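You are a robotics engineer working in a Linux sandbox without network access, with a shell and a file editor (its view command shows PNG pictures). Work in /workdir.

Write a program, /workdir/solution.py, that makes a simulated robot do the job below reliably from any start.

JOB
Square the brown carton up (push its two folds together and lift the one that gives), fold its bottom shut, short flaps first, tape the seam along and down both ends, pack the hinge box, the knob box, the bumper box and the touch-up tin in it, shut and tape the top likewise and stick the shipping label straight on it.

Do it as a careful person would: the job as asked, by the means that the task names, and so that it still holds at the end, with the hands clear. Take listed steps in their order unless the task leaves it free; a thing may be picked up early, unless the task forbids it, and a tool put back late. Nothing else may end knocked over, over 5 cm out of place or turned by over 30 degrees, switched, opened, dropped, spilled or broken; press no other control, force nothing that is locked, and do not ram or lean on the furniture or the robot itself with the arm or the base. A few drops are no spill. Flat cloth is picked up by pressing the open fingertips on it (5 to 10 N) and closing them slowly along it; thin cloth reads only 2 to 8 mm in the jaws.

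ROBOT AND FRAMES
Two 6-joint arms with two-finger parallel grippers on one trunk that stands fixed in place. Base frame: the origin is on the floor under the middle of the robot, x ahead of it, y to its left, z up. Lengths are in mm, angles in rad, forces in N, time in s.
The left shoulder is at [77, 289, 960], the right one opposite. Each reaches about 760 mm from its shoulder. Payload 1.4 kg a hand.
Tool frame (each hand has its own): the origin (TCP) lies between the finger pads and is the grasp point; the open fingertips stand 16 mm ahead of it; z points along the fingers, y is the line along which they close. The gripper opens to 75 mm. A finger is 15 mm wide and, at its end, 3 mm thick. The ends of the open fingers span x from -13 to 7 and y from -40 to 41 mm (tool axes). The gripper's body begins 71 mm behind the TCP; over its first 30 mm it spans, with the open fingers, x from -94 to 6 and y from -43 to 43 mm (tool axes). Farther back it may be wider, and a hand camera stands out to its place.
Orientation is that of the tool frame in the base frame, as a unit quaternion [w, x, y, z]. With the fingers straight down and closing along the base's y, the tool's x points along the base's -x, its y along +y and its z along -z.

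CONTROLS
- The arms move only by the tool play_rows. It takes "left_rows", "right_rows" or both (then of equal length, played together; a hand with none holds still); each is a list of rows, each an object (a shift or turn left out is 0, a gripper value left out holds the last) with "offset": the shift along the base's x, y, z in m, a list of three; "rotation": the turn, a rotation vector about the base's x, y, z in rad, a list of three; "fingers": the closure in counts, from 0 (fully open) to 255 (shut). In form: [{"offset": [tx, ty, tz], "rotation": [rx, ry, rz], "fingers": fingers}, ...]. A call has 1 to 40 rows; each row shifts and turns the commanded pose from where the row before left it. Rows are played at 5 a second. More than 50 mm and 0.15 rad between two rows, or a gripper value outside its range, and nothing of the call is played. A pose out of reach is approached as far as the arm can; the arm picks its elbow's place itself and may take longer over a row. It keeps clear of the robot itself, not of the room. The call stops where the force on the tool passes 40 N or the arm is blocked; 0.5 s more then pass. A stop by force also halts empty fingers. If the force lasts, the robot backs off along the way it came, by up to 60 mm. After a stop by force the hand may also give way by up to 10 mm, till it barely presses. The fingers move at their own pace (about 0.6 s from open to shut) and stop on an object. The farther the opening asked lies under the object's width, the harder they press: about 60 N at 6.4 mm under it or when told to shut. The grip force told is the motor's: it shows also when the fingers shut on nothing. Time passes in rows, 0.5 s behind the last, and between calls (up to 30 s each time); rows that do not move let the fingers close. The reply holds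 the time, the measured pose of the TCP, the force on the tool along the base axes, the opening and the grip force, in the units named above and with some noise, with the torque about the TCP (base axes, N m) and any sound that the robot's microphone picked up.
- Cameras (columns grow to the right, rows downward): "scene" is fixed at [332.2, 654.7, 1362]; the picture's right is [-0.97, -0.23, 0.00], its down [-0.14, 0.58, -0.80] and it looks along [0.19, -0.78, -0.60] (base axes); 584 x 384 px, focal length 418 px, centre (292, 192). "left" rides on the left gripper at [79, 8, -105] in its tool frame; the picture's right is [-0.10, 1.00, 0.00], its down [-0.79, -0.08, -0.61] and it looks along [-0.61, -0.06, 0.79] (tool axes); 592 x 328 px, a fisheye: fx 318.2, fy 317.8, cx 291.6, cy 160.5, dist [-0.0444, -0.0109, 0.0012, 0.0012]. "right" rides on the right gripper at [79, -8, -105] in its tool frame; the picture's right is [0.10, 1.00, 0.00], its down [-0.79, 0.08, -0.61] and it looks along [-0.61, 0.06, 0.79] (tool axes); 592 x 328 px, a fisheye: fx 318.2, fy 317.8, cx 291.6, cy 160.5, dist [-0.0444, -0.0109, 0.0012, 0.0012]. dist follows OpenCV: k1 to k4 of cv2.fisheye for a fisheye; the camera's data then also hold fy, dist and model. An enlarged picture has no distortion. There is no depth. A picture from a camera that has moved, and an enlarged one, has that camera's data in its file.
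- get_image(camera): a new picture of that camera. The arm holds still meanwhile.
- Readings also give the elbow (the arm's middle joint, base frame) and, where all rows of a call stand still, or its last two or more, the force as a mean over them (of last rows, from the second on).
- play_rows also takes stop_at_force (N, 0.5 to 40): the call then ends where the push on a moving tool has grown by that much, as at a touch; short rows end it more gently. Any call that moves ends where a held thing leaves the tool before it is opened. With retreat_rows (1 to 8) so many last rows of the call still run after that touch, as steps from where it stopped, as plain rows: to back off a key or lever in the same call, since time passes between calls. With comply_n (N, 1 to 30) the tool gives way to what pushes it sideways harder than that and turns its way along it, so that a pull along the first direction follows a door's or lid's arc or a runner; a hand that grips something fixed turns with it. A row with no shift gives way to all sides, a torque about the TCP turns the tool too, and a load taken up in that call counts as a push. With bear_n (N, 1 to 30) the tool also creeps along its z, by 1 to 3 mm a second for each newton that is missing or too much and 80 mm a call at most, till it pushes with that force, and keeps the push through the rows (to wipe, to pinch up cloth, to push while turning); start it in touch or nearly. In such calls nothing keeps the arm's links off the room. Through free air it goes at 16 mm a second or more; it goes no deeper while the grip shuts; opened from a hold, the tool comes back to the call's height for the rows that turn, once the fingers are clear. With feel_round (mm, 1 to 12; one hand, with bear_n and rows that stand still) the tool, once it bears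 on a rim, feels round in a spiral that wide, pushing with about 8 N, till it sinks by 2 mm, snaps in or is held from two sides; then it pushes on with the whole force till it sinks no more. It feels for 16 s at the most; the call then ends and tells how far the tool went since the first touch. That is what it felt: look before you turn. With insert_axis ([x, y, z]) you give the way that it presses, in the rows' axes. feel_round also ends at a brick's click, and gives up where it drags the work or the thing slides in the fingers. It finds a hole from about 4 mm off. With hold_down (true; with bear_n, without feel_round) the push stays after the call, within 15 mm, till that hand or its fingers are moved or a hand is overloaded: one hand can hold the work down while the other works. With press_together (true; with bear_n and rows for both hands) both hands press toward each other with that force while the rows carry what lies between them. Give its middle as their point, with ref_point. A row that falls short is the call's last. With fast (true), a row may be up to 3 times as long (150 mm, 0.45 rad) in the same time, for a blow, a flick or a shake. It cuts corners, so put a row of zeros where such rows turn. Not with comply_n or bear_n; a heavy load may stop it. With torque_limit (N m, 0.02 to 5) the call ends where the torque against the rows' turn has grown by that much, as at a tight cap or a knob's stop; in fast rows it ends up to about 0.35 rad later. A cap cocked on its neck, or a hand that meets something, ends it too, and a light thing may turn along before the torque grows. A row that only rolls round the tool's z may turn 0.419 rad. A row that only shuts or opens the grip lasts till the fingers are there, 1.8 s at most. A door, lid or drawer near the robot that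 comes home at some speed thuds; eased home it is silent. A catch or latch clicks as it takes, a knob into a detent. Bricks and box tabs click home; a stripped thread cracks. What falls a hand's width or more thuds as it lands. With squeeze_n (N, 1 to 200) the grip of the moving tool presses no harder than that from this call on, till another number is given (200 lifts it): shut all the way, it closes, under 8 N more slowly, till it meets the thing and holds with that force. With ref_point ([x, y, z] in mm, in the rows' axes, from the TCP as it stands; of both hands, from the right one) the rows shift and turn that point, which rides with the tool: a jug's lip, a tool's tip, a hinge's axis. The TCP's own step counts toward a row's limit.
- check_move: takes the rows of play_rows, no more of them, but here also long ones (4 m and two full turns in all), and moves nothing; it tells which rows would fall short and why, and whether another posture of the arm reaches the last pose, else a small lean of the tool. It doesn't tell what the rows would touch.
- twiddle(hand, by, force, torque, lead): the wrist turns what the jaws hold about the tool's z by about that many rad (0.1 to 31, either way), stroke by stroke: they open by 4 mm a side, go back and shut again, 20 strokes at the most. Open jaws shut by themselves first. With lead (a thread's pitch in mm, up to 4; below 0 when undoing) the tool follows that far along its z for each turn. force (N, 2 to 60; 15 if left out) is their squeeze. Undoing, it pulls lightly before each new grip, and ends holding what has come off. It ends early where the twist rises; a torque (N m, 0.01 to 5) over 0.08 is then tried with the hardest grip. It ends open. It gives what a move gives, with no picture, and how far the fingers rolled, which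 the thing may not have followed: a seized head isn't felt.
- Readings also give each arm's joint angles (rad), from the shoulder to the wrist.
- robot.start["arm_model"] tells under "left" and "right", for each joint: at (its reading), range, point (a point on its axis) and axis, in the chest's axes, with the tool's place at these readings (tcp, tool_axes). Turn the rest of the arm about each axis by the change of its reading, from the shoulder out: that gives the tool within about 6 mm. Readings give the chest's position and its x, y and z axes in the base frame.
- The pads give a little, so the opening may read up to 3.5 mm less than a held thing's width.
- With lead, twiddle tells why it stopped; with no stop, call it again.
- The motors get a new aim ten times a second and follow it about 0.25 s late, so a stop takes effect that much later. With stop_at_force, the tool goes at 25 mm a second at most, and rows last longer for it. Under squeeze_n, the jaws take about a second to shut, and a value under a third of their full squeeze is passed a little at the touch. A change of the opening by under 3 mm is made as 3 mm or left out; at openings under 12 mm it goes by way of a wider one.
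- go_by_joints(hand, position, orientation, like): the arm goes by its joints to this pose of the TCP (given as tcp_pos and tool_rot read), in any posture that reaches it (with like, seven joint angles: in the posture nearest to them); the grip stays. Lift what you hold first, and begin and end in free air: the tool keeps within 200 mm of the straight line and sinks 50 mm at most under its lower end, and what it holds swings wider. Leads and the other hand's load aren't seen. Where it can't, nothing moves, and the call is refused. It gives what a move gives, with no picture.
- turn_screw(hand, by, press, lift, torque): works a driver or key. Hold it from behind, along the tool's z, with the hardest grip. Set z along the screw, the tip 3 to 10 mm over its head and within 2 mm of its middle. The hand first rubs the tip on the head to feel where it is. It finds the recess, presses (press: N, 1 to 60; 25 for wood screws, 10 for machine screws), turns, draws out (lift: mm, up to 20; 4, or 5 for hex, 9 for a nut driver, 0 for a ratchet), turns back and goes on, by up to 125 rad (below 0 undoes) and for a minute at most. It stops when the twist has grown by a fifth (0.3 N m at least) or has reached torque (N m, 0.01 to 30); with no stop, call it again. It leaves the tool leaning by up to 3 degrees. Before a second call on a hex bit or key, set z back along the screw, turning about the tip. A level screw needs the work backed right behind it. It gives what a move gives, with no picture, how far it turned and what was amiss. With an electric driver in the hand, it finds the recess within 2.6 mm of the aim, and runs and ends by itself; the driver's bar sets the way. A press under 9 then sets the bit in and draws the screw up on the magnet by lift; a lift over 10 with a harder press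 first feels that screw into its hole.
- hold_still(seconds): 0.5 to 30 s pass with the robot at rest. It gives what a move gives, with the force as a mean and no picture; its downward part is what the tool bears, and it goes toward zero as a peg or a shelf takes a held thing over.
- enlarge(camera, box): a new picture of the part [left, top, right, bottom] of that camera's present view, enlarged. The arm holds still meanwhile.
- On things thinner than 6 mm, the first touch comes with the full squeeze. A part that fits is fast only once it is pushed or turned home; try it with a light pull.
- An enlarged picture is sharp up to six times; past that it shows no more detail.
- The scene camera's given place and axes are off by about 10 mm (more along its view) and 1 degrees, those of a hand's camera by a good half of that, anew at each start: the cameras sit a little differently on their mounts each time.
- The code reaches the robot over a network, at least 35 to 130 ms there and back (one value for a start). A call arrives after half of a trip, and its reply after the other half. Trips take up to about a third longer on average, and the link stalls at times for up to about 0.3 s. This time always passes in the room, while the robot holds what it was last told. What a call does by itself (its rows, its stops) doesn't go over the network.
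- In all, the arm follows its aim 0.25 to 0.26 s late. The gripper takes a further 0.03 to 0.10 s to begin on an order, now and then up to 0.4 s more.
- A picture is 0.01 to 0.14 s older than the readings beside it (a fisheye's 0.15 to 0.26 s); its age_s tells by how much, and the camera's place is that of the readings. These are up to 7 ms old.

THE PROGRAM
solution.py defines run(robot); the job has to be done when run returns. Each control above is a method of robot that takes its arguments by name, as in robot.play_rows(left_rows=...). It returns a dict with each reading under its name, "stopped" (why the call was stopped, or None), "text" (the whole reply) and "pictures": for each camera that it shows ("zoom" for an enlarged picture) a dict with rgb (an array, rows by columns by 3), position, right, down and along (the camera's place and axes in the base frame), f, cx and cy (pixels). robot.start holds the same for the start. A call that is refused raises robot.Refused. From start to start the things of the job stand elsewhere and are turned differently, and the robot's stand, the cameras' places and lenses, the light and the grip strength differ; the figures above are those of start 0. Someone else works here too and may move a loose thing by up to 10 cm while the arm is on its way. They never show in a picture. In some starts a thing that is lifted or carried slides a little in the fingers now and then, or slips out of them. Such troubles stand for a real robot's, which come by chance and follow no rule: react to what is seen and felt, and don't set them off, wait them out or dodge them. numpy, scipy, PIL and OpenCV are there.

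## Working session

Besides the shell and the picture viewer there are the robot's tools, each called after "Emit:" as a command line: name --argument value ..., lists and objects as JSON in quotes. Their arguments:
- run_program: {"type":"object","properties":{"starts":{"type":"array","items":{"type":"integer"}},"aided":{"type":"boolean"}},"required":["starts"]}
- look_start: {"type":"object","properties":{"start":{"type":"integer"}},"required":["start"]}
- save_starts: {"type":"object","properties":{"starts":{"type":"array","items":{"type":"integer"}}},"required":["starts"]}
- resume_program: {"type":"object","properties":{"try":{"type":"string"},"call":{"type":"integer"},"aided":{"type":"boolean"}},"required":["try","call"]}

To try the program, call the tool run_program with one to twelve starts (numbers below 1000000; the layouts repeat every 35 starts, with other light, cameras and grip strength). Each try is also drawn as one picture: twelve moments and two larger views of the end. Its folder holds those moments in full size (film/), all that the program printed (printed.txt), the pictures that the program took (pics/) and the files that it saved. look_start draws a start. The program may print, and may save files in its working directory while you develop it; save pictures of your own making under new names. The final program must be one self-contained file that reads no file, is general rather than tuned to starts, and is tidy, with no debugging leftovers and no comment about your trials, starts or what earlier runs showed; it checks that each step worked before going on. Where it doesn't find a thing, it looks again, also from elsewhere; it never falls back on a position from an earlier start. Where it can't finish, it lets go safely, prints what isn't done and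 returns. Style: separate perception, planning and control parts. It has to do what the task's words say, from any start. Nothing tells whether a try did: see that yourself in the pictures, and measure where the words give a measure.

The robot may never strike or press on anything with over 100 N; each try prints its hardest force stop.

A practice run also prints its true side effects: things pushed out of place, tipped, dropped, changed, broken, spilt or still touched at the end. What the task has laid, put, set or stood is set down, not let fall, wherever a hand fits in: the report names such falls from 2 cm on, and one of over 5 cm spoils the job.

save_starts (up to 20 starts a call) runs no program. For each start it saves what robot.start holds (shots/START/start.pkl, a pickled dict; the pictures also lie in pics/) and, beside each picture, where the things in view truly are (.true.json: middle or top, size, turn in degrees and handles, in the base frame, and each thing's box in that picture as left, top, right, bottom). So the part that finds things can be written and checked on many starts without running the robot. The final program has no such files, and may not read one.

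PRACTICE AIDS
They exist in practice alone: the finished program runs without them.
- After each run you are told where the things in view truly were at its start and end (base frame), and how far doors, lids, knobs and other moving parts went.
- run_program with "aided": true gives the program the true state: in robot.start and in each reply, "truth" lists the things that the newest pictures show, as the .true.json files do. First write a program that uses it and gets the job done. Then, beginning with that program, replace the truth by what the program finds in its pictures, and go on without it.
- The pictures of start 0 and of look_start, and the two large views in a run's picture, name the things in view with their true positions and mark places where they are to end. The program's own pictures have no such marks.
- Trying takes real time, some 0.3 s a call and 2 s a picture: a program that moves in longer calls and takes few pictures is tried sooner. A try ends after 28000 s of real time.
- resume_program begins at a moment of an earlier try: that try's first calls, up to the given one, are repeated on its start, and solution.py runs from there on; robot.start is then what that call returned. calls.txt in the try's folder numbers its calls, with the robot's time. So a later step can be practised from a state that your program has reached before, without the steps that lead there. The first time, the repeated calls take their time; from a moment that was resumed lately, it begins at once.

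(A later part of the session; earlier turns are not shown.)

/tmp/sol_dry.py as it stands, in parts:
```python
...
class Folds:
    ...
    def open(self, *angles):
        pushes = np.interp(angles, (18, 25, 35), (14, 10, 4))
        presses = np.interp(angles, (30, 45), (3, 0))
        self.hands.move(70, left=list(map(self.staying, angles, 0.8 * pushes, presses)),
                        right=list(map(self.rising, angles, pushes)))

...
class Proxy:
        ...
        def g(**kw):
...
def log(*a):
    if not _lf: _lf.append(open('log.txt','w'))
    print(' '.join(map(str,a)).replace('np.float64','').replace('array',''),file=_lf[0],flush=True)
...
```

```bash
cd /workdir; ls runs/074_start99 runs/074_start99/film | head -40; W=170 ./lg 074_start99 60 700 '==|FAIL|GAVE|ERROR|STOP|TEXT|FC|BARE|POP|PITCH|FOLD|HOLD|PLACES|places'
```

```text
runs/074_start99:
calls.txt
film
film.png
log.txt
pics
printed.txt
solution.py
st

runs/074_start99/film:
00_0s.png
01_47s.png
02_94s.png
03_216s.png
04_336s.png
05_522s.png
06_736s.png
07_919s.png
08_1129s.png
09_1549s.png
10_1910s.png
11_2240s.png
== 1 survey @70 t120.8
== 2 clear_table @114 t197.4
== 3 park_gun @130 t221.7
 BARE [0.0, 0.0]
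 FC [9. -12. 0.3 -0. 0. 0. 0. 0.] [0.7 0.6 0.2 0.1 0.1 0.1 0.1 0.1] [(0.92), (0.92), (0.92)] 2.0733676031126853 [0. 0. 0. 0.]
 FC [-9.1 -40.3 -47. -0. 0. 0. 0. 0.] [0.7 0.7 0.2 0.1 0.1 0.1 0.1 0.1] [(0.09), (0.1), (0.92)] 2.07215721832573 [0. 0. 0. 0.]
 BARE [0.0, 0.0]
 FC [12.2 -9.5 -1.7 -0. 0. 0. -0. -0.] [0.3 1.1 0.1 0.1 0.1 0.1 0.1 0.1] [(0.91), (0.91), (0.91)] 2.06686487326676 [0. 0. 0. -0.]
 FC [25.2 -26.9 -49.5 -0. 0. 0. -0. -0.] [0.3 1.1 0.1 0.1 0.1 0.1 0.1 0.1] [(0.04), (0.09), (0.91)] 2.0664594925902087 [0. 0. 0. -0.]
== 4 slide_flat_carton @158 t276.1
== 5 gather_goods @179 t311.6
 PITCH {'left': 0, 'right': 24} 1.9456717561880517
 BARE [0.0, 0.0]
 POP 7 10.442863991399236 [10. 407.7 -20.]
 POP 16 0.0 [9.1 410.4 -20.7]
 POP (12,) 6.73350981375777 [7.8 407.7 -35.7]
 POP (18,) 13.767244040323805 [7.1 403.5 -53.9]
 POP (25, 35) 34.24380770576181 [4.1 379.6 -99.]
 POP (35, 45, 55, 65) 68.46712377985385 [4.5 306.7 -149.5]
 POP (75, 85, 95) 102.21057893824663 [2.4 210.6 -157.7]
 POP (102, 108) 114.12567121879125 [1.4 175.7 -149.2]
 FC [5.4 -7.7 1.9 2.9 2.2 -1.4 -0.1 -1.8] [0.4 0.5 0.2 0.3 1. 1.3 7.9 1.2] [(0.68), (0.7), (0.59)] 92.92181463408556 [2.2 -1.4 -0.1 -1.8]
 FC [-28.9 -117.3 -1.7 -0. -0. -0. -0. 0.] [1. 1.1 0.4 0.1 0.1 0.1 0.1 0.1] [(0.05), (0.12), (0.04)] 2.0668275430663514 [0. 0. 0. -0.]
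 FC [3.9 6.7 2.4 15.4 0.1 -2.9 0. 0.] [1.4 1. 0.4 0.8 4.3 5.9 10. 10.] [(0.33), (0.17), (0.34)] 75.37257273298158 [0.1 -2.9 0. 0.]
 FC [-11.7 -7.8 2.8 4.5 1.6 -5.9 0. 0.] [1.2 1.5 0.4 3.4 3.5 7. 10. 10.] [(0.24), (0.24), (0.08)] 34.51931265656066 [1.6 -5.9 0. 0.]
== 6 square_up @213 t379.7
 BARE [0.0, 0.0]
 FC [-19.4 -29. 0.6 -5. -12.1 2.9 7.2 -1.6] [0.6 1.6 0.2 1.3 0.9 8.2 0.5 2.2] [(0.5), (0.66), (0.42)] 87.89417948962901 [-9.9 1.5 7.1 -3.4]
 FC [7.8 8.2 -0.4 -0.6 1.6 1.6 -2.3 2.7] [0.6 0.7 0.2 0.4 1.9 0.9 8.6 1.3] [(0.86), (0.86), (0.88)] 92.28734973799264 [3.8 0.2 -2.4 0.9]
FAIL the carton has not rolled over 2 ['roll_over']
 FC [-0.7 -0.4 -0.2 0.5 -1. -1.9 0.3 -2.3] [0.4 0.4 0.2 0.3 0.9 1.3 6.5 1.6] [(0.7), (0.68), (0.61)] 92.74062452292648 [2.7 -1.7 -2.1 -1.3]
 BARE [0.0, 0.0]
 FC [-7.7 -42.9 0.1 -3. -7.6 -0.7 5.1 -0.] [1. 1.1 0.3 1.1 1. 9.9 0.8 10.] [(0.38), (0.54), (0.3)] 89.71167543365372 [-4.9 -2.4 3. -1.4]
 FC [4.4 -29.1 -2.7 -0.3 -2.7 0.2 -1.5 2.9] [0.4 0.6 0.3 0.4 1.9 1.4 8.9 1.1] [(0.76), (0.76), (0.76)] 92.43401131066138 [0. -1.5 -3.6 1.6]
FAIL the carton has not rolled over 2 ['roll_over']
 FC [-0.7 0.6 -0.3 1. 1.9 1.3 -0.7 1.6] [0.4 0.5 0.2 0.3 0.9 0.9 4.6 0.9] [(0.85), (0.85), (0.86)] 93.4544344988612 [1.9 -0.2 -4.3 3.1]
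 BARE [0.0, 0.0]
 FC [2.5 0.2 1.1 -1.7 -2.1 0. 4.3 -3.7] [0.5 0.9 0.2 0.7 1.4 10. 0.5 1.6] [(0.7), (0.7), (0.59)] 91.72119759526038 [-0.2 -0.2 0.1 -0.6]
 FC [0.7 10.5 6.4 -3.2 -4. -6.5 -1.6 0.] [0.5 2.6 0.3 1.5 1.6 2.2 7.1 10.] [(0.37), (0.41), (0.4)] 90.21374885568808 [-2.1 -6.6 -5.9 3.1]
== 7 roll_over [(0, 0, 25), 24, 876.7] @294 t570.5
 BARE [0.0, 0.0]
 FOLD {1: (156.2808941275979), 3: (157.34584793645348)}
 TEXT 306 left hand out of reach, approached as far as the arm can: row 2 (row 2: the arm would meet the other arm; short by 9.0 mm and 0.035 rad)
FAIL an arm was held up on its way 8 ['fold_flaps', 'fold_short_flaps', 'fold_pair', 'move']
 TEXT 309 left hand out of reach, approached as far as the arm can: row 2 (row 2: the arm would meet the other arm; short by 8.0 mm and 0.035 rad)
FAIL an arm was held up on its way 7 ['let_go', 'back_off', 'move', 'play']
 TEXT 311 left hand out of reach, approached as far as the arm can: row 2 (row 2: the arm would meet the other arm; short by 11.0 mm and 0.052 rad)
FAIL an arm was held up on its way 7 ['let_go', 'back_off', 'move', 'play']
 FC [8.9 -4. 0.1 0.2 2.4 0. 0.3 0.] [0.5 1. 0.2 0.9 0.5 10. 0.5 10.] [(0.69), (0.84), (0.73)] 91.8763700404737 [2.2 -0.2 0.4 -0.6]
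 FC [9.1 -5.9 0.1 -1.3 2.5 1.4 0.2 0.3] [0.5 1.2 0.2 1.1 0.5 9.9 0.5 10.] [(0.81), (0.82), (0.83)] 90.38588978593629 [2.3 95.6 0.3 94.5]
 FC [8.9 -4. 0.1 0.2 2.4 0.7 0.3 0.] [0.5 1. 0.2 0.9 0.5 10. 0.5 10.] [(0.68), (0.82), (0.72)] 91.9136174071701 [2.2 94.9 0.4 -0.6]
 FC [8.9 -4.1 0.1 0.1 2.4 0. 0.3 0.7] [0.5 1. 0.2 0.9 0.5 10. 0.5 10.] [(0.81), (0.83), (0.72)] 91.86255112142602 [2.2 -0.2 0.4 94.9]
 BARE [0.008, 0.002]
 FOLD {1: (156.81157464734773), 3: (156.69983083060242)}
 FC [-3.3 0.3 1.3 -2.5 -1.7 0.9 -0.6 0.] [0.5 0.6 0.2 0.5 0.8 10. 0.5 10.] [(0.84), (0.84), (0.37)] 89.37993328180193 [0.5 94.9 -0.2 94.]
 FC [-3.3 0.3 1.3 -2.5 -1.7 0.9 -0.6 0.] [0.5 0.6 0.2 0.5 0.8 10. 0.5 10.] [(0.84), (0.84), (0.37)] 89.3801420831726 [0.5 95.1 -0.2 94.2]
 FC [-3.5 0.3 1.4 -2.1 -1.2 1. -0.4 0.3] [0.6 0.6 0.2 0.6 0.7 10. 0.5 1.4] [(0.85), (0.85), (0.35)] 89.81519563175735 [1. 95.2 -0. -0.3]
 FC [-3.3 0.2 1.3 -2.6 -1.4 -0.7 -0.6 0.] [0.5 0.6 0.2 0.5 0.8 1.4 0.5 10.] [(0.85), (0.85), (0.32)] 89.28831974059757 [0.8 -0.9 -0.2 94.2]
 BARE [0.0, 0.0]
 FC [-5.5 -2.2 0.9 2. -2.4 0.3 0. 0.] [0.3 0.5 0.3 0.3 0.6 10. 0.9 10.] [(0.93), (0.93), (0.39)] 91.41759911357595 [-2. 95.2 -0.2 94.]
 FC [2.7 52.2 -42.3 -1.8 -15. 0.2 1. 0.] [0.7 0.8 0.4 0.4 1.3 10. 0.9 10.] [(0.28), (0.29), (0.71)] 87.56707390417444 [-14.5 95.1 0.8 94.]
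 BARE [0.0, 0.0]
 FOLD {2: (88.18011843211059), 0: (87.0897171452338)}
 FC [-1.8 1.2 2.4 -1.2 -9.2 0. -1.8 0.] [0.4 0.6 0.3 0.4 1. 10. 1.6 10.] [(0.84), (0.84), (0.53)] 90.19718158307316 [43. 95.2 51.1 94.]
 FC [-1.7 1.1 2.5 -1.1 -3.1 0. -3.9 0.] [0.4 0.6 0.3 0.4 1.7 10. 1.7 10.] [(0.84), (0.84), (0.53)] 90.2721518336454 [52.1 95.2 51.3 94.]
 FC [-1.8 1.2 2.4 -1.2 3.8 0. -4. 0.] [0.4 0.6 0.3 0.4 1.8 10. 1.6 10.] [(0.82), (0.81), (0.82)] 90.17601053285453 [1.8 95.2 51.2 94.]
 FC [-1.7 1.4 2.3 -1.2 -3.1 0. 0.6 -0.] [0.4 0.7 0.3 0.3 1.7 10. 2.1 10.] [(0.75), (0.47), (0.48)] 90.17589464339294 [52.1 95.2 0.5 94.]
== 8 fold_flaps ['turn', 90] @382 t793.7
 BARE [0.002, 0.013]
 FC [0.4 -0.9 0.2 -0.1 8.9 0. 0.1 0.] [0.6 0.6 0.4 0.5 1.7 10. 1.6 10.] [(0.77), (0.77), (0.21)] 90.0533647944842 [52. 95.2 51.3 94.]
 FC [7.8 0. -21.3 -0.2 8.6 0. -0.2 0.] [0.5 0.6 0.4 0.4 1.2 10. 1.6 10.] [(0.45), (0.76), (0.35)] 90.00212134197172 [51.6 95.2 51. 94.]
 BARE [0.0]
 HOLD [45.1 5.3 -0.9]
 TEXT 429 heard: rip
 TEXT 432 heard: rip
 TEXT 436 heard: rip
 TEXT 438 heard: rip
 TEXT 440 heard: rip
 TEXT 442 heard: rip, rip, rip
 TEXT 443 heard: snap, rip
 TEXT 446 heard: rip
 TEXT 447 heard: rip
 TEXT 453 heard: snap
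 FC [-20.4 -12.5 3.8 -0.4 1.3 0. 1. 0.] [0.5 0.5 0.4 0.5 9.9 10. 9.9 10.] [(0.82), (0.81), (0.81)] 89.61901573554489 [91.3 95.2 91. 94.]
 FC [-15.1 -10.2 3.8 -0.8 -1. 0. 1.7 0.] [0.5 0.5 0.4 0.5 7.7 10. 9.2 10.] [(0.7), (0.72), (0.37)] 89.21589370696195 [51. 95.2 53. 94.]
 FC [-14.8 -9.7 3.8 -0.4 -0.5 0. 1. 0.] [0.5 0.6 0.4 0.5 7.6 10. 9.9 10.] [(0.75), (0.79), (0.46)] 89.67782959731099 [51.5 95.2 91. 94.]
 FC [-14.7 -9.9 4. -0.6 1.3 0. 1.6 0.] [0.5 0.6 0.4 0.5 9.9 10. 9.3 10.] [(0.75), (0.75), (0.28)] 89.43083949917934 [91.3 95.2 52.9 94.]
FAIL the strip of tape is not whole 2 ['tape_seam']
 FC [0.9 1. 0.4 0.8 1.2 0.3 0. 0.] [0.6 0.6 0.4 0.6 9.9 10. 10. 10.] [(0.68), (0.67), (0.3)] 90.44930394397221 [91.2 90.3 90. 90.]
 BARE [0.0, 0.0]
 FC [-0.6 -1.9 -0.7 0.6 1.1 0.5 0.5 0.] [0.5 0.5 0.4 0.5 9.9 10. 9.5 10.] [(0.69), (0.69), (0.63)] 91.0671821638843 [92.3 90.8 90.5 90.]
 FC [12.8 7.7 -5. 0.5 1.1 0.5 0.4 0.] [0.6 0.5 0.4 0.5 9.9 10. 9.6 10.] [(0.7), (0.69), (0.25)] 90.94630857889464 [92.3 90.8 90.4 90.]
 BARE [0.0]
 HOLD [44.4 4.8 -1.]
 TEXT 530 heard: rip
 TEXT 537 heard: rip
 TEXT 539 heard: rip
 TEXT 541 heard: rip, snap
 TEXT 545 heard: rip
 TEXT 546 heard: rip
 TEXT 556 heard: snap
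 FC [-5.8 -0.9 0. -0.4 1.3 0.4 2.9 0.] [0.6 0.6 0.5 0.6 9.9 10. 9.8 10.] [(0.72), (0.72), (0.64)] 90.69425035579756 [91.3 91.2 92.9 90.]
 FC [-1. 1.4 0. -0.3 1.4 0.4 0. 0.] [0.6 0.6 0.5 0.6 9.9 10. 10. 10.] [(0.72), (0.72), (0.65)] 90.73105763661255 [93.7 91.2 90.5 90.]
 FC [-1. 1.4 0. -0.3 1.4 0.4 2.9 0.] [0.6 0.6 0.5 0.6 9.9 10. 9.8 10.] [(0.72), (0.72), (0.64)] 90.72870083089427 [93.7 91.2 92.9 90.]
 FC [-1. 1.4 -0. -0.3 1.3 0.4 0. 0.] [0.6 0.6 0.5 0.6 9.9 10. 10. 10.] [(0.72), (0.72), (0.64)] 90.7336638861477 [91.3 91.2 90.5 90.]
FAIL the strip of tape is not whole 2 ['tape_seam']
 FC [0.6 -0.4 -0.2 0.2 0.9 0.3 2.7 0.] [0.6 0.5 0.4 0.6 9.9 10. 9.7 10.] [(0.7), (0.7), (0.55)] 90.94354795926374 [90.9 90.3 92.7 90.]
 BARE [0.0]
 HOLD [45.8 5.4 -0.6]
 TEXT 606 heard: rip
 TEXT 617 heard: snap, rip
 TEXT 618 heard: rip, snap
 TEXT 622 heard: rip
 TEXT 624 heard: rip
 TEXT 626 heard: rip
 TEXT 633 heard: snap
 FC [-5.6 -1.6 -0.1 -0.3 0.9 0.6 3.3 0.] [0.5 0.5 0.4 0.6 10. 10. 9.7 10.] [(0.71), (0.71), (0.62)] 90.62809785877901 [90.9 90.9 93.3 90.]
 FC [-0.7 0.7 -0.1 -0.3 0.9 0.6 0. 0.] [0.5 0.5 0.4 0.6 10. 10. 10. 10.] [(0.71), (0.71), (0.62)] 90.6250824923096 [91.8 90.9 92.7 90.]
 FC [-0.7 0.7 -0.1 -0.3 0.9 0.6 3.3 0.] [0.5 0.5 0.4 0.6 10. 10. 9.7 10.] [(0.71), (0.71), (0.62)] 90.61500655508218 [91.8 90.9 93.3 90.]
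 FC [-0.7 0.7 -0.1 -0.3 0.9 0.6 0. 0.] [0.5 0.5 0.4 0.6 10. 10. 10. 10.] [(0.71), (0.71), (0.63)] 90.62544144519148 [90.9 90.9 92.7 90.]
FAIL the strip of tape is not whole 2 ['tape_seam']
 FC [0.5 -0.5 -0.1 0.7 0.8 0.3 2.3 0.] [0.6 0.5 0.5 0.6 9.9 10. 9.6 10.] [(0.66), (0.66), (0.21)] 91.36042479016857 [90.8 90.3 92.3 90.]
 BARE [0.0]
 HOLD [41.8 9.8 -1.1]
 TEXT 683 heard: rip
 TEXT 684 heard: rip
 TEXT 691 heard: rip
 TEXT 692 heard: rip
 TEXT 693 heard: rip
 TEXT 695 heard: rip, rip, rip, rip
 TEXT 696 heard: rip
 TEXT 699 heard: rip
 TEXT 701 heard: rip
```

```bash
cd /workdir; cat src/63_carry.py src/65_flaps.py
```

```text
def carry(job, paths, cartons, axis, force):
    """Clamp the carton along one of its axes between both hands' fingertips and take it through some places."""
    hands = job.hands
    aims = {hand: [Aim(pose, -SIDE[hand] * force * carton.pose.R @ axis) for pose, carton in zip(path, cartons)]
            for hand, path in paths.items()}

    def off(aim, gap):
        return aim.pose.shifted(-gap * unit(aim.force))

    job.close_in(**{hand: off(path[0], 28) for hand, path in aims.items()})
    job.possible = [cartons[-1].righted()]
    hands.move(60, **{hand: off(path[0], 10) for hand, path in aims.items()})
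    hands.settle(*SIDE, within=3)
    hands.move(40, **{hand: [path[0].pose, path[0]] for hand, path in aims.items()})
    hands.move(100, **{hand: path[1:-1] for hand, path in aims.items()})
    hands.move(45, **{hand: [path[-1]] * 3 + [path[-1].pose, off(path[-1], 30)] for hand, path in aims.items()})
    job.carton, job.possible = cartons[-1].righted(), cartons[:1]
    find_carton(job)


def tumble(job, grip, tilt, height):
    """Roll the carton forward by a quarter turn; grip is the way from its middle to where its ends are held.

    Two fingertips on one end and one on the other hold it so that it cannot swivel.
    """
    start = Pose(job.carton.pose.p, rz(wrap(job.carton.pose.yaw - 90, 180)))

    def frames(numbers):
        end = Pose((*job.places["turn"] + np.clip(120 * numbers[3:], (-25, -45), (25, 45)), height), ry(90))
        lifted = [start.blend(end, angle / 90) for angle in (0, 22, 45, 68, 90)]
        for frame in lifted:
            frame.p[2] = TABLE + 22 + (start.p[2] - TABLE) * frame.R[2, 2] - (height - TABLE) * frame.R[2, 0]
        return [start, *lifted, end]

    def cartons(numbers):
        return [job.carton.moved(frame @ start.inverse() @ job.carton.pose) for frame in frames(numbers)]

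    def paths(numbers):
        spin, *tilts = vec(24, tilt, tilt) + np.degrees(numbers[:3])
        return {hand: [frame @ job.hands[hand].touching(grip + side * END * EY,
                                                        ry(spin) @ rz(side * lean) @ rx(-90 * side) @ DOWN)
                       for frame in frames(numbers)] for (hand, side), lean in zip(SIDE.items(), tilts)}

    job.hands.left.prepare((4, 0, TIP), 54)
    job.hands.right.prepare((4, 0, TIP), 0)
    best = job.tuned(paths, cartons, 5)
    carry(job, paths(best), cartons(best), EX * np.sign(job.carton.pose.R[1, 0]), 6.5)


def shift_carton(job, place, yaw):
    """Slide the standing carton to a place and a yaw, by its ends or, when it points far ahead, by its sides."""
    start = job.carton.pose
    lag = len(job.packed) * (0.016 * (yaw - start.yaw) + 0.4 * np.sign(yaw - start.yaw))
    end = standing(*place, yaw + lag, start.p[2])
    cartons = [job.carton.moved(start.blend(end, share).shifted(lift * EZ))
               for share, lift in ((0, 0), (0.02, 4), (0.33, 4), (0.67, 4), (0.95, 4), (1, 0))]
    by_ends = min(start.yaw, yaw) > 40

    def grip(hand, pose):
        side = SIDE[hand]
        if by_ends:
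            return pose((side * (END + 2), 0, 25)), rz(0.7 * (pose.yaw - 90)) @ rx(-27 * side) @ ry(-10 - 10 * side)
        return pose((0, side * (FLANK + 2), 25)), pose.R @ rx(-27 * side) @ ry(19 * side - 19)

    paths = {}
    for hand in SIDE:
        job.hands[hand].prepare((3, 0, TIP), 0)
        grips = [grip(hand, carton.pose) for carton in cartons]
        paths[hand] = [job.hands[hand].touching(point, R @ DOWN) for point, R in grips]
    carry(job, job.leaned(paths, cartons), cartons, EX if by_ends else EY, 4 + 0.5 * len(job.packed))


def roll_over(job, grip, tilt, height):
    """Roll the carton over so that its middle comes to a height."""
    if abs(job.carton.pose.p[2] - height) > 15:
        tumble(job, vec(*grip), tilt, height)
    if abs(job.carton.pose.p[2] - height) > 15:
        raise Failure("the carton has not rolled over")


def turn_to(job, place, yaw, slack=1.0):
    """See to it that the standing carton is at one of the places to work at, at a yaw."""
    for _ in range(5):
        pose = job.carton.pose
        log("  AT", pose.p[:2] - job.places[place], round(pose.yaw - yaw, 1))
        if np.linalg.norm(pose.p[:2] - job.places[place]) < 13 * slack and abs(pose.yaw - yaw) < 4 * slack:
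            return
        regrip = (pose.yaw - 42) * (yaw - 42) < 0 and max(pose.yaw, yaw) > 60
        shift_carton(job, job.places[place], 50 if regrip else yaw)
        slack *= 1.15
    raise Failure("the carton does not slide into place")


def fold_pair(job, flaps, stages, leans, along, torque):
    """Fold two facing upper flaps with closed fingertips, and hold them till their creases have set.

    Each hand has its flap, its stages (the flap's angle, the fingertip's distance from the crease and an added press)
    and the tool's axes, in the carton's frame, at some angles. The hands' pushes are balanced, since the carton is light.
    """
    hands, carton = job.hands, job.carton
    cartons = [carton.folded({flap: max(stages[hand][index][0], carton.upper[flap]) for hand, flap in flaps.items()})
               for index in range(len(stages["left"]))]
    paths, pushes = {hand: [] for hand in flaps}, {hand: [] for hand in flaps}
    for hand, flap in flaps.items():
        lean = Slerp(list(leans[hand]), Rotation.from_matrix(list(leans[hand].values())))
        for angle, radius, press in stages[hand]:
            point, way = carton.folded({flap: angle}).on_flap(flap, radius, SIDE[hand] * along)
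            R = lean(np.clip(angle, min(leans[hand]), max(leans[hand]))).as_matrix()
            paths[hand].append(hands[hand].touching(point, carton.pose.R @ R @ DOWN))
            pushes[hand].append(way * 1000 * torque / radius * np.clip((angle - carton.upper[flap]) / 20, 0, 1) - press * EZ)
    for pair in zip(*pushes.values()):
        weaker, stronger = sorted(pair, key=lambda push: np.hypot(*push[:2]))
        weaker[:2] = -stronger[:2]
    paths, last = job.leaned(paths, cartons), stages["left"][-1][0]
    job.close_in(**{hand: path[0] for hand, path in paths.items()})
    job.possible = [carton.folded(dict.fromkeys(flaps.values(), 0.6 * last))]
    job.possible += [carton.folded({flap: 0.6 * last}) for flap in flaps.values()]
    hands.settle(*SIDE, within=3)
    hands.move(90, **{hand: list(map(Aim, path, pushes[hand])) for hand, path in paths.items()})
    hands.wait(8)
    reached = {flap: carton.flap_angle(flap, hands[hand].point) for hand, flap in flaps.items()}
    log("  FOLD", reached)
    arcs = {hand: {angle: pose for (angle, *_), pose in zip(stages[hand], path) if angle > 0.28 * last}
            for hand, path in paths.items()}
    hands.move(110, **{hand: list(arc.values())[::-1] for hand, arc in arcs.items()})
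    job.carton = carton.folded({flap: 0.6 * min(angle, last) for flap, angle in reached.items()})
    find_carton(job)


def fold_short_flaps(job):
    """Press the short flaps so far in that they stay level."""
    leans = {}
    for hand, side in SIDE.items():
        job.hands[hand].prepare((-1, 0, TIP), 0)
        leans[hand] = {angle: rz(-90) @ rx(-side * tilt) @ ry(pitch)
                       for angle, tilt, pitch in ((0, 55, -15), (90, 20, 0), (135, 2, 8))}
    arc = [(angle, 54, 0) for angle in (-20, 0, 20, 45, 70, 95, 120, 140, 157)]
    fold_pair(job, {"left": LEFT, "right": RIGHT}, dict.fromkeys(SIDE, arc), leans, 33, 0.2)


def crease_long_flaps(job):
    """Lay the long flaps down in turn, while the other hand steadies the carton; they spring back to stand half shut."""
    for hand in SIDE:
        job.hands[hand].prepare((3, 0, TIP), 0)
    leans = {"left": {0: rx(-50), 90: rx(-35)}, "right": {0: rx(30) @ ry(-38), 90: rx(25) @ ry(-25)}}
    first = "right" if job.carton.upper[FAR] > job.carton.upper[NEAR] + 20 else "left"
    arc = [(angle, 68, 0) for angle in (-15, 0, 15, 30, 50, 70, 92)]
    stages = {first: arc + [(92, 68, 5)] * 6 + arc[-1:], OTHER[first]: [(-35, 30, 0)] + [(0, 28, 0)] * 6 + arc}
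    fold_pair(job, {"left": NEAR, "right": FAR}, stages, leans, 0, 0.48)


def fold_flaps(job, place, yaw):
    """Fold the upper flaps, the short ones first; for those the carton stands at a place and a yaw."""
    if min(job.carton.upper[[LEFT, RIGHT]]) < 84:
        turn_to(job, place, yaw, 2)
        fold_short_flaps(job)
    if min(job.carton.upper[[LEFT, RIGHT]]) < 84:
        raise Failure("a short flap does not stay down")
    if min(job.carton.upper[[NEAR, FAR]]) < 40:
        turn_to(job, "tape", 45, 1.5)
        crease_long_flaps(job)
    if min(job.carton.upper[[NEAR, FAR]]) < 40:
        raise Failure("a long flap does not fold")
```

```bash
cd /workdir; cat exp/rr.py; python3 exp/rr.py 074_start99 | cut -c1-900; W=200 ./lg 074_start99 0 70 'CAL|cal|PLACE|STIFF|GAUGE' | head
```

```text
import sys,re
for run in sys.argv[1:]:
    out=''
    for l in open(f'/workdir/runs/{run}/log.txt'):
        if 'HOLD' in l: out+=f'\n{run[-7:]} H'+l.split()[-1].strip(']')
        if 'heard' in l: out+=' '+''.join({'rip':'*','snap':'SNAP'}.get(w.strip(','),w) for w in l.split()[3:])
        if l.startswith('  R '):
            a,b,p=[[float(x) for x in g.split()] for g in re.findall(r'\[([^\],]*)\]',l)]
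            out+=f' {b[0]:.0f},{b[1]:.0f},{b[2]:.0f}'+(f'p{p[0]:.0f}' if abs(p[0])>3.4 else '')
        if l.startswith('FAIL') and 'tape' in l: out+=' '+l[:50]
    print(out.replace('* ','*'),end='')

start99 H-0.9 -136,9,-54 *-130,-4,-27p6 -129,-6,-20p6 -130,-6,-15p6 *-130,-6,-9p6 -135,-6,-10 -131,-9,23 -114,-6,24 *-110,-0,11 -110,-2,12 *-63,-3,11 -62,-4,10 *-58,-4,11 -55,-3,11 ***93,-8,7 SNAP*128,-6,2 150,-8,-7 134,-3,-9 *133,-2,-3p-7 *126,-4,4p-5 126,-5,4p-6 127,-8,4p-7 128,-13,3p-8 131,-21,1p-8 138,-26,-8p-9 SNAP 111,2,-174 111,3,-175 127,-2,-66 122,-5,-62 188,-9,-59 FAIL the strip of tape is not whole 2 ['tape_seam'
start99 H -137,12,-56 *-131,-4,-27p7 -130,-6,-16p7 -130,-6,-16p6 -130,-7,-10p7 -134,-7,-10 -130,-9,26 -113,-8,26 *-110,-1,13 -111,-3,14 *-59,-2,12 -58,-3,13 *SNAP 96,-9,8 131,-7,1 153,-10,-5 134,-3,-7 *134,-3,-6p-7 *133,-3,-23p-5 133,-4,-31p-5 133,-4,-35p-5 133,-3,-42p-4 132,-4,-45 132,-4,-71 139,-10,-53p-4 188,-11,-58 SNAP FAIL the strip of tape is not whole 2 ['tape_seam'
start99 H-0.6 -138,13,-58 *-131,-6,-25p7 -130,-6,-18p7 -130,-5,-16p7 -130,-6,-12p7 -135,-7,-11 -130,-7,21 -113,-7,25 -108,-1,11 -109,-3,13 -60,-4,10 -59,-4,11 SNAP*-55,-3,12 *SNAP 94,-9,7 134,-6,-8 152,-10,-7 133,-4,-10 *133,-3,-9p-7 133,-3,-19p-5 *132,-3,-33p-4 132,-3,-36p-4 *132,-3,-43p-4 131,-4,-42 131,-3,-73 139,-10,-56p-4 188,-9,-60 SNAP FAIL the strip of tape is not whole 2 ['tape_seam'
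start99 H-1.1 -138,12,-56 *-131,-5,-26p7 *-131,-5,-16p7 -131,-4,-16p6 -131,-4,-11p7 -134,-4,-12 -132,-8,23 -114,-7,23 -112,-4,13 *-111,-6,14 *-61,-2,12 *-60,-3,12 -59,-3,13 ****92,-9,9 *115,-9,8 148,-7,-4 134,-3,-9 *135,-3,-8p-7 134,-3,-17p-6 *133,-3,-37p-5 133,-2,-41p-4 132,-3,-40 132,-3,-73 141,-8,-55p-4 184,-8,-58 SNAP
start99 H-0.9 -141,15,-56 *-129,-4,-29p7 -129,-5,-19p7 *-129,-4,-16p7 -129,-3,-16p7 -129,-2,-12p7 -134,-6,-9 -131,-7,20 -113,-6,22 -108,-3,13 *-109,-4,14 *-59,-4,13 -58,-5,13 ****91,-8,9 *112,-9,8 149,-10,-6 135,-4,-13 *134,-2,-13p-6 *134,-2,-24p-4 134,-3,-32p-4 134,-3,-37p-4 *133,-3,-41p-4 133,-3,-46 133,-3,-78 144,-8,-58p-4 186,-8,-63 SNAP
CAL [323.7 77.7 4.7] 0.7022406389774377
== 1 survey @70 t120.8
```

```bash
cd /workdir; cat src/10_arm.py
```

```text
# ----------------------------------------------------------------------------
# Model of the arms
# ----------------------------------------------------------------------------

SIDE = {"left": 1, "right": -1}
OTHER = {"left": "right", "right": "left"}
DOWN = axes(-EZ, EY)
TIP = 16.0
UPPER_ARM, FOREARM, FOREARM_BEND, WRIST, HAND, HAND_OFFSET = 264.0, 252.2, 0.2402, 74.0, 166.3, 44.1
JOINT_RANGE = np.array([[-2.58, 3.02], [-1.536, 2.059], [0.035, 3.054],
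                        [-1.536, 1.536], [0.035, 3.107], [-2.059, 2.059]])
JOINT_STIFFNESS = vec(80, 80, 80, 11, 11, 11)
JOINT_LAG = vec(8.3, 10, 10, 20, 17, 13) / 1000
JOINT_LAG_PER_NM = vec(0, 2, 2, 0, 0, 0) / 1000
GEAR_GIVE = vec(2.5, 0.8, 1.3, 5, 7, 6) / 1000
GEAR_PLAY = vec(1.2, 0, 0, 1.2, 1.2, 0.5) / 1000
LINK_SPHERES, GUARD = 13, 50.0
HAND_GUARD = np.array([(97, 0, -118, 70), (-44, 0, -66, 133), (-58, 0, -159, 99), (-30, 0, 6, 104)])
BODY = [(Pose((0, 0, 732)), (240, 820, 200))] + [(Pose((60, y, 888)), (20, 20, 200)) for y in (300, -300)]
FINGER_CORNERS = np.array([(6.5, -39.3, 15.5), (6.5, 39.3, 15.5)])


def at_tip(point, R):
    """The tool pose that has the fingertips' middle at a point."""
    return Pose(np.asarray(point, float) - TIP * R[:, 2], R)


def arm_chain(hand, q):
    """Tool pose, and a point and the axis of each joint, at the joint angles q."""
    side = SIDE[hand]
    out = vec(np.cos(q[0]), -side * np.sin(q[0]), 0)
    across = vec(-out[1], out[0], 0)

    def along(angle):
        return np.sin(angle) * out + np.cos(angle) * EZ

    pitch, swing, roll = q[1] + q[2] + q[3], side * (q[4] - np.pi / 2), -side * q[5]
    z = np.cos(swing) * along(pitch) + np.sin(swing) * across
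    x0 = along(pitch + np.pi / 2)
    y0 = np.cos(swing) * across - np.sin(swing) * along(pitch)
    x, y = np.cos(roll) * x0 + np.sin(roll) * y0, np.cos(roll) * y0 - np.sin(roll) * x0
    foot = vec(60, 300 * side, 960)
    shoulder = foot + 20 * out
    elbow = shoulder + UPPER_ARM * along(q[1])
    wrist = elbow + FOREARM * along(q[1] + q[2] - FOREARM_BEND)
    knuckle = wrist + WRIST * along(pitch)
    tool = Pose(knuckle + HAND * z + HAND_OFFSET * x, np.column_stack([x, y, z]))
    return (tool, np.array([foot, shoulder, elbow, wrist, knuckle, knuckle]),
            np.array([-side * EZ, across, across, across, -side * x0, -side * z]))


def arm_joints(hand, tool):
    """Joint angles for a tool pose, and their margin (rad) to the limits; below 0 it is out of reach."""
    side, z = SIDE[hand], tool.R[:, 2]
    knuckle = tool.p - HAND * z - HAND_OFFSET * tool.R[:, 0] - vec(60, 300 * side, 960)
    heading = np.arctan2(knuckle[1], knuckle[0])
    out = vec(np.cos(heading), np.sin(heading), 0)
    across = vec(-out[1], out[0], 0)
    pitch = np.arctan2(z @ out, z[2]) % (2 * np.pi)
    swing = np.arcsin(np.clip(z @ across, -1, 1))
    reach, height = knuckle @ out - WRIST * np.sin(pitch) - 20, knuckle[2] - WRIST * np.cos(pitch)
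    span = np.hypot(reach, height)
    bend = np.arccos(np.clip((span ** 2 - UPPER_ARM ** 2 - FOREARM ** 2) / (2 * UPPER_ARM * FOREARM), -1, 1))
    lean = np.arctan2(reach, height) - np.arctan2(FOREARM * np.sin(bend), UPPER_ARM + FOREARM * np.cos(bend))
    x0 = np.cos(pitch) * out - np.sin(pitch) * EZ
    roll = np.arctan2(-x0 @ tool.R[:, 1], x0 @ tool.R[:, 0])
    q = vec(-side * heading, lean, bend + FOREARM_BEND, pitch - lean - bend - FOREARM_BEND,
            np.pi / 2 + side * swing, -side * roll)
    margin = min((q - JOINT_RANGE[:, 0]).min(), (JOINT_RANGE[:, 1] - q).min(), (UPPER_ARM + FOREARM - span) / 150)
    return q, margin


def joint_torques(hand, q, point, force):
    """Torques (N m) with which the joints exert a force at a point given in the tool frame."""
    tool, points, joint_axes = arm_chain(hand, q)
    return cross(joint_axes, tool(point) - points) @ force / 1000


def weight_torques(hand, q):
    """Torques (N m) that the arm's own weight puts on the joints."""
    tool, points, joint_axes = arm_chain(hand, q)
    masses = ((1, 1.47, (points[1] + points[2]) / 2), (2, 0.98, (points[2] + points[3]) / 2),
              (3, 0.47, 0.2 * points[3] + 0.8 * points[4] + 55 * SIDE[hand] * joint_axes[4]),
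              (4, 0.4, points[4]), (5, 0.7, tool((-34, 0, -86))))
    torques = np.zeros(6)
    for link, mass, centre in masses:
        torques[:link + 1] -= 9.81e-3 * mass * cross(joint_axes, centre - points)[:link + 1, 2]
    return torques


def camera_mount(hand):
    """The hand camera's place in the tool frame, as designed."""
    return Pose(R=rz(5.7 * SIDE[hand])) @ Pose((79.7, 0, -105.1), axes((-0.612, 0, 0.791), (-0.791, 0, -0.612)))


class Build:
    """How one arm differs from its design: its joints' zeros, its seat and its camera's mount."""

    USUAL = np.r_[0, 0.011, -0.005, np.zeros(7), -0.02, np.zeros(7)]
    SPREAD = np.r_[[0.015] * 3, [0.035] * 3, 7, 4, 4, 0.006, 0.008, 0.003, [5] * 3, [0.012] * 3]

    def __init__(self, hand, errors=USUAL):
        self.hand, self.errors = hand, errors
        foot = vec(60, 300 * SIDE[hand], 960)
        self.seat = Pose(foot + errors[6:9], turn(errors[9:12])) @ Pose(-foot)
        self.mount = camera_mount(hand) @ Pose(errors[12:15], turn(errors[15:18]))

    def twist(self, torques):
        """How far the joints stand from their readings while they bear these torques."""
        return self.errors[:6] + GEAR_GIVE * torques + GEAR_PLAY * np.tanh(torques / 0.03)

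    def tool(self, q, torques):
        return self.seat @ arm_chain(self.hand, q + self.twist(torques))[0]

    def joints(self, tool):
        return arm_joints(self.hand, self.seat.inverse() @ tool)


def spheres_along(start, end, radius, count):
    ends, shares = np.empty((2, 4)), np.arange(count)[:, None] / (count - 1)
    ends[:, :3], ends[:, 3] = (start, end), radius
    return ends[0] + shares * (ends[1] - ends[0])


def placed(pose, spheres):
    return np.column_stack([pose(spheres[:, :3]), spheres[:, 3]])


@functools.lru_cache(None)
def hand_spheres(width):
    """The gripper's bulk in the tool frame, as rows of x, y, z and radius; the first is the grasp point."""
    parts = [[(0, 0, 0, 0), (90, 0, -118, 21)], spheres_along((-44, 0, -112), (-44, 0, -170), 33, 3),
             spheres_along((0, 0, -125), (70, 0, -122), 8, 5)]
    for side in (-1, 1):
        y = side * width / 2
        parts += [spheres_along((-1, y, 9), (-9, y + side * 6, -62), (7, 15), 5),
                  spheres_along((-14, y, -10), (-68, y + side * 6, -66), (8, 15), 5),
                  spheres_along((-10, side * 28, -86), (-78, side * 28, -86), 18, 4),
                  [(-44 + side * 34, 0, -86, 18)]]
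    return np.vstack(parts)


def arm_spheres(hand, q, width, held=()):
    """The bulk of a whole arm in the base frame, with that of a thing held in the tool frame."""
    tool, (_, shoulder, elbow, wrist, knuckle, _), joint_axes = arm_chain(hand, q)
    motor = SIDE[hand] * joint_axes[4]
    crook = elbow + 60 * cross(unit(wrist - elbow), joint_axes[1])
    return np.vstack([placed(tool, np.vstack([hand_spheres(round(width)), *held])),
                      spheres_along(knuckle + 40 * motor, knuckle + 70 * motor, 34, 2),
                      spheres_along(wrist, knuckle + 50 * motor, (42, 34), 3), spheres_along(crook, wrist, 36, 7),
                      spheres_along(shoulder, elbow, 48, 6)])


def arm_gap(one, other):
    """Distance between two arms' spheres, less what the robot keeps between a grasp point and the other's links."""
    gaps = cdist(one[:, :3], other[:, :3]) - other[:, 3] - one[:, 3:]
    return min(gaps.min(), gaps[0, -LINK_SPHERES:].min() - GUARD, gaps[-LINK_SPHERES:, 0].min() - GUARD)


def body_gap(tool):
    """How far a tool pose stays outside the room that the robot keeps round its own body."""
    return box_gaps(placed(tool, HAND_GUARD), BODY).min()


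def box_gaps(spheres, boxes):
    """Distance from each sphere to the nearest box; a box is the pose of its middle and its size."""
    middles, turns, sizes = map(np.array, zip(*[(pose.p, pose.R, size) for pose, size in boxes]))
    x, y, z = (np.abs((spheres[:, :3] - middles[:, None]) @ turns) - sizes[:, None] / 2).T
    outside = np.sqrt(np.maximum(x, 0) ** 2 + np.maximum(y, 0) ** 2 + np.maximum(z, 0) ** 2)
    return (outside + np.minimum(np.maximum(np.maximum(x, y), z), 0)).min(1) - spheres[:, 3]
```

View /workdir/runs/074_start99/film.png

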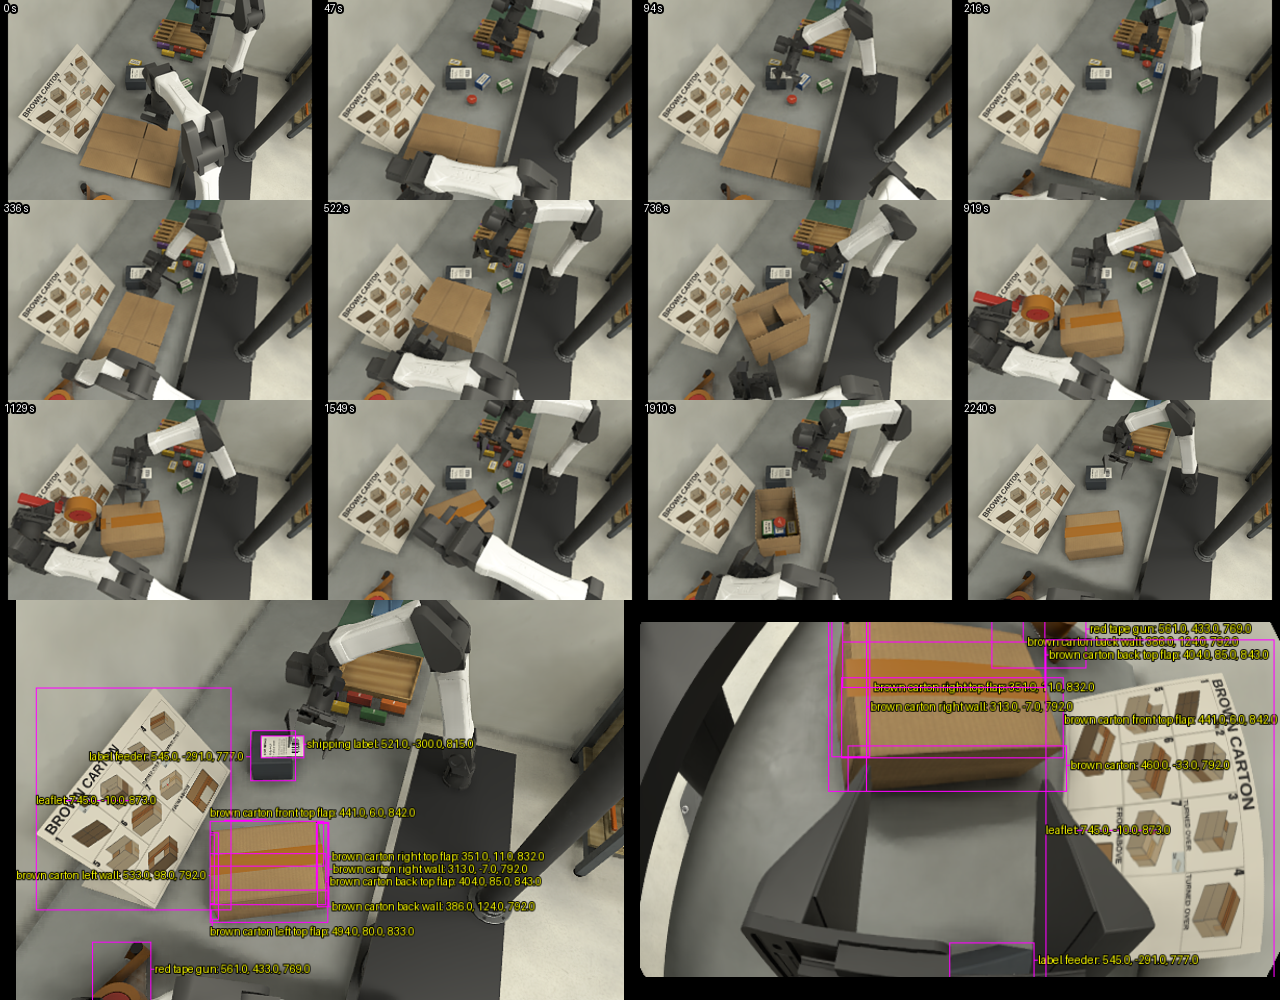

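```bash
cd /workdir; cat > exp/rr2.py <<'E'
import sys,re
for run in sys.argv[1:]:
    out=''
    for l in open(f'/workdir/runs/{run}/log.txt'):
        if 'HOLD' in l: out+=f'\n{run[-3:]}'; k=0; pend=''
        if 'heard' in l and out: pend+=''.join({'rip':'*','snap':'S'}.get(w.strip(','),w) for w in l.split()[3:])
        if l.startswith('  R '):
            a,b,p=[[float(x) for x in g.split()] for g in re.findall(r'\[([^\],]*)\]',l)]
            if p[2]<-3 and -125<a[0]<125 and a[2]>0: out+=f' {pend}{a[0]:.0f}>{b[0]:.0f},{b[1]:.0f},{b[2]:.0f}p{-p[2]:.1f}'
            elif 'S' in pend: out+=' S'
            pend=''
        if l.startswith('FAIL') and 'tape' in l: out+=' '+l[:30].strip()
    print(out,end='')
E
python3 exp/rr2.py $(cd runs; ls -d 074_*) | grep '>' | cut -c1-260
```

```text
101 -113>-111,0,11p4.8 *-54>-62,1,10p6.0 *-50>-60,0,9p5.9 -47>-58,1,9p6.1 -47>-56,-0,10p7.8 ****88>94,-1,9p5.9
101 -113>-112,-1,14p5.0 *-54>-63,0,12p6.8 -50>-62,-0,12p6.3 *-47>-60,-0,12p6.4 -47>-58,-2,13p8.0 ****88>90,1,11p6.2 *111>113,1,12p6.5
t70 *-113>-114,-4,13p6.7 *-54>-62,-2,12p8.0 -50>-61,-3,12p7.7 -47>-57,-3,12p8.0 -47>-57,-3,13p9.9 *****88>89,-2,9p6.7 *111>113,-3,9p6.4
t70 *-113>-112,-4,15p6.7 *-54>-62,-2,13p9.5 -50>-60,-2,13p9.3 -47>-57,-3,13p8.4 *-47>-54,-4,14p9.8 ****88>92,-7,10p6.7 *111>115,-6,10p6.9
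t71 *-113>-112,-0,13p7.3 **-54>-62,0,12p7.3 -50>-62,1,12p7.6 -47>-57,1,12p7.6 -47>-56,-0,12p9.2 ****88>92,5,9p6.2 *111>114,4,8p6.7
t71 *-113>-114,-4,15p7.1 *-54>-60,-1,13p9.0 -54>-59,-3,14p10.0 ****88>92,0,10p7.4 *111>115,0,10p7.6 FAIL the tape gun has slid in
t72 -113>-108,-3,15p6.9 *-54>-62,-4,13p7.4 -50>-60,-4,13p7.1 -47>-58,-4,13p7.4 -47>-57,-4,14p9.2 ****88>87,-3,11p7.0 *111>110,-4,11p7.0
t72 -113>-107,1,13p6.6 *-54>-62,-1,12p8.1 -50>-60,-1,12p8.0 -50>-58,-2,12p9.5 *****88>89,-7,9p6.7 *111>109,-8,9p6.9
t85 *-113>-112,-4,10p4.7 **-54>-62,0,8p7.1 -50>-60,0,8p7.1 -50>-59,-0,9p9.0 ****88>98,-1,6p6.1 111>125,1,5p6.3
t85 *-113>-107,0,13p5.7 *-54>-63,-1,11p5.3 -50>-62,-1,12p5.9 *-47>-57,-0,12p6.3 -47>-56,-1,12p8.4 ****88>94,0,8p5.5 *111>115,2,8p5.7
t88 -113>-114,-1,10p5.3 *-54>-63,0,9p6.4 -50>-62,0,9p6.6 -47>-59,-0,8p6.1 -47>-58,-1,9p8.1 ****88>95,-3,7p5.6 *111>118,-2,7p6.0 FAIL the tape gun has slid in
t88 -118>-117,-6,22p3.8 *-113>-112,-0,12p3.8 -113>-113,-2,13p9.6 *-54>-63,-2,12p10.3 -50>-61,-2,12p11.0 *-47>-58,-2,11p10.4 -47>-55,-3,12p12.0 ****88>91,-5,9p8.0 *111>114,-4,9p8.3
t91 *-113>-115,-1,14p3.6 -102>-112,-4,14p8.1 *-54>-61,-4,14p7.7 -50>-60,-4,14p7.6 -47>-56,-3,14p8.4 -47>-56,-3,14p10.4 ****88>90,4,11p6.7 *111>114,5,11p7.1
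t91 -118>-120,-3,23p6.6 -113>-114,-4,16p6.5 *-54>-62,-4,14p7.3 -50>-60,-4,14p7.7 -50>-57,-5,15p8.5 ****88>94,-3,11p6.9 *111>118,-2,11p7.2
t94 *-113>-108,-2,13p5.4 *-56>-62,0,11p7.2 -52>-61,-0,11p7.0 -52>-60,-1,12p8.6 ****88>95,1,11p6.7 *111>116,2,11p7.0
t94 *-54>-60,-0,13p6.9 -50>-57,-1,13p6.2 *-50>-56,-2,14p7.9 ****88>98,-10,13p6.1 *111>121,-9,13p6.2 FAIL the tape gun has slid in
t95 *-113>-109,-2,14p5.8 *-54>-61,1,12p7.7 -50>-60,0,12p7.5 -47>-57,0,12p7.3 -47>-56,-1,12p8.9 ****88>95,2,8p6.1 *111>118,2,8p6.2
t95 -113>-108,0,15p8.6 *-54>-62,-0,14p8.7 -51>-60,-1,13p8.5 *-47>-57,-0,14p9.0 -47>-56,-2,14p9.8 ****88>96,-1,9p6.2 *111>118,-1,9p6.2
t96 -106>-112,-5,12p6.6 *-54>-62,-1,11p8.6 -50>-61,-1,12p8.6 -47>-58,-1,11p8.7 -47>-58,-1,12p10.7 *****88>89,1,8p7.3 *111>111,-1,8p7.7 FAIL the tape does not hold th FAIL the carton has been moved FAIL the carton has been moved
t96 -113>-112,-4,15p6.9 *-54>-62,-2,13p8.1 -50>-60,-3,14p8.0 *-47>-57,-4,13p7.6 -47>-57,-4,14p9.4 ****88>89,-2,10p7.3 *111>111,-1,10p7.4
t96 -118>-115,-2,19p4.5 -113>-109,0,14p5.0 *-113>-111,-2,15p9.4 *-54>-58,-0,13p9.7 -54>-57,-2,14p10.6 ****88>90,6,10p7.6 *111>114,6,10p8.0
t98 -113>-110,-2,14p4.7 *-54>-65,-1,12p6.5 -50>-63,-3,12p6.0 -47>-61,-3,12p6.1 -43>-58,-3,12p6.2 -43>-56,-4,13p7.9 ****88>90,-7,8p6.1 *111>111,-8,8p6.0 S
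t98 -46>-59,-2,12p3.3 -46>-58,-2,12p5.4 ****88>87,-1,7p5.4 *111>110,-1,7p5.3 S
t99 -113>-110,-2,12p6.7 *-54>-63,-3,11p7.5 -51>-62,-4,10p7.3 *-47>-58,-4,11p6.9 -47>-55,-3,11p9.3 ***88>93,-8,7p6.7 S*111>128,-6,2p6.0 S FAIL the strip of tape is not
t99 -113>-111,-3,14p7.4 *-54>-59,-2,12p8.4 -54>-58,-3,13p10.0 *S88>96,-9,8p7.1 111>131,-7,1p6.0 FAIL the strip of tape is not
t99 -113>-109,-3,13p6.3 -54>-60,-4,10p6.8 -50>-59,-4,11p7.1 S*-50>-55,-3,12p9.5 *S88>94,-9,7p6.8 111>134,-6,-8p4.7 FAIL the strip of tape is not
t99 *-113>-111,-6,14p5.6 *-54>-61,-2,12p8.7 *-50>-60,-3,12p8.4 -50>-59,-3,13p10.2 ****88>92,-9,9p7.2 *111>115,-9,8p7.3
t99 *-113>-109,-4,14p7.8 *-54>-59,-4,13p9.2 -54>-58,-5,13p11.1 ****88>91,-8,9p8.1 *111>112,-9,8p8.3
```

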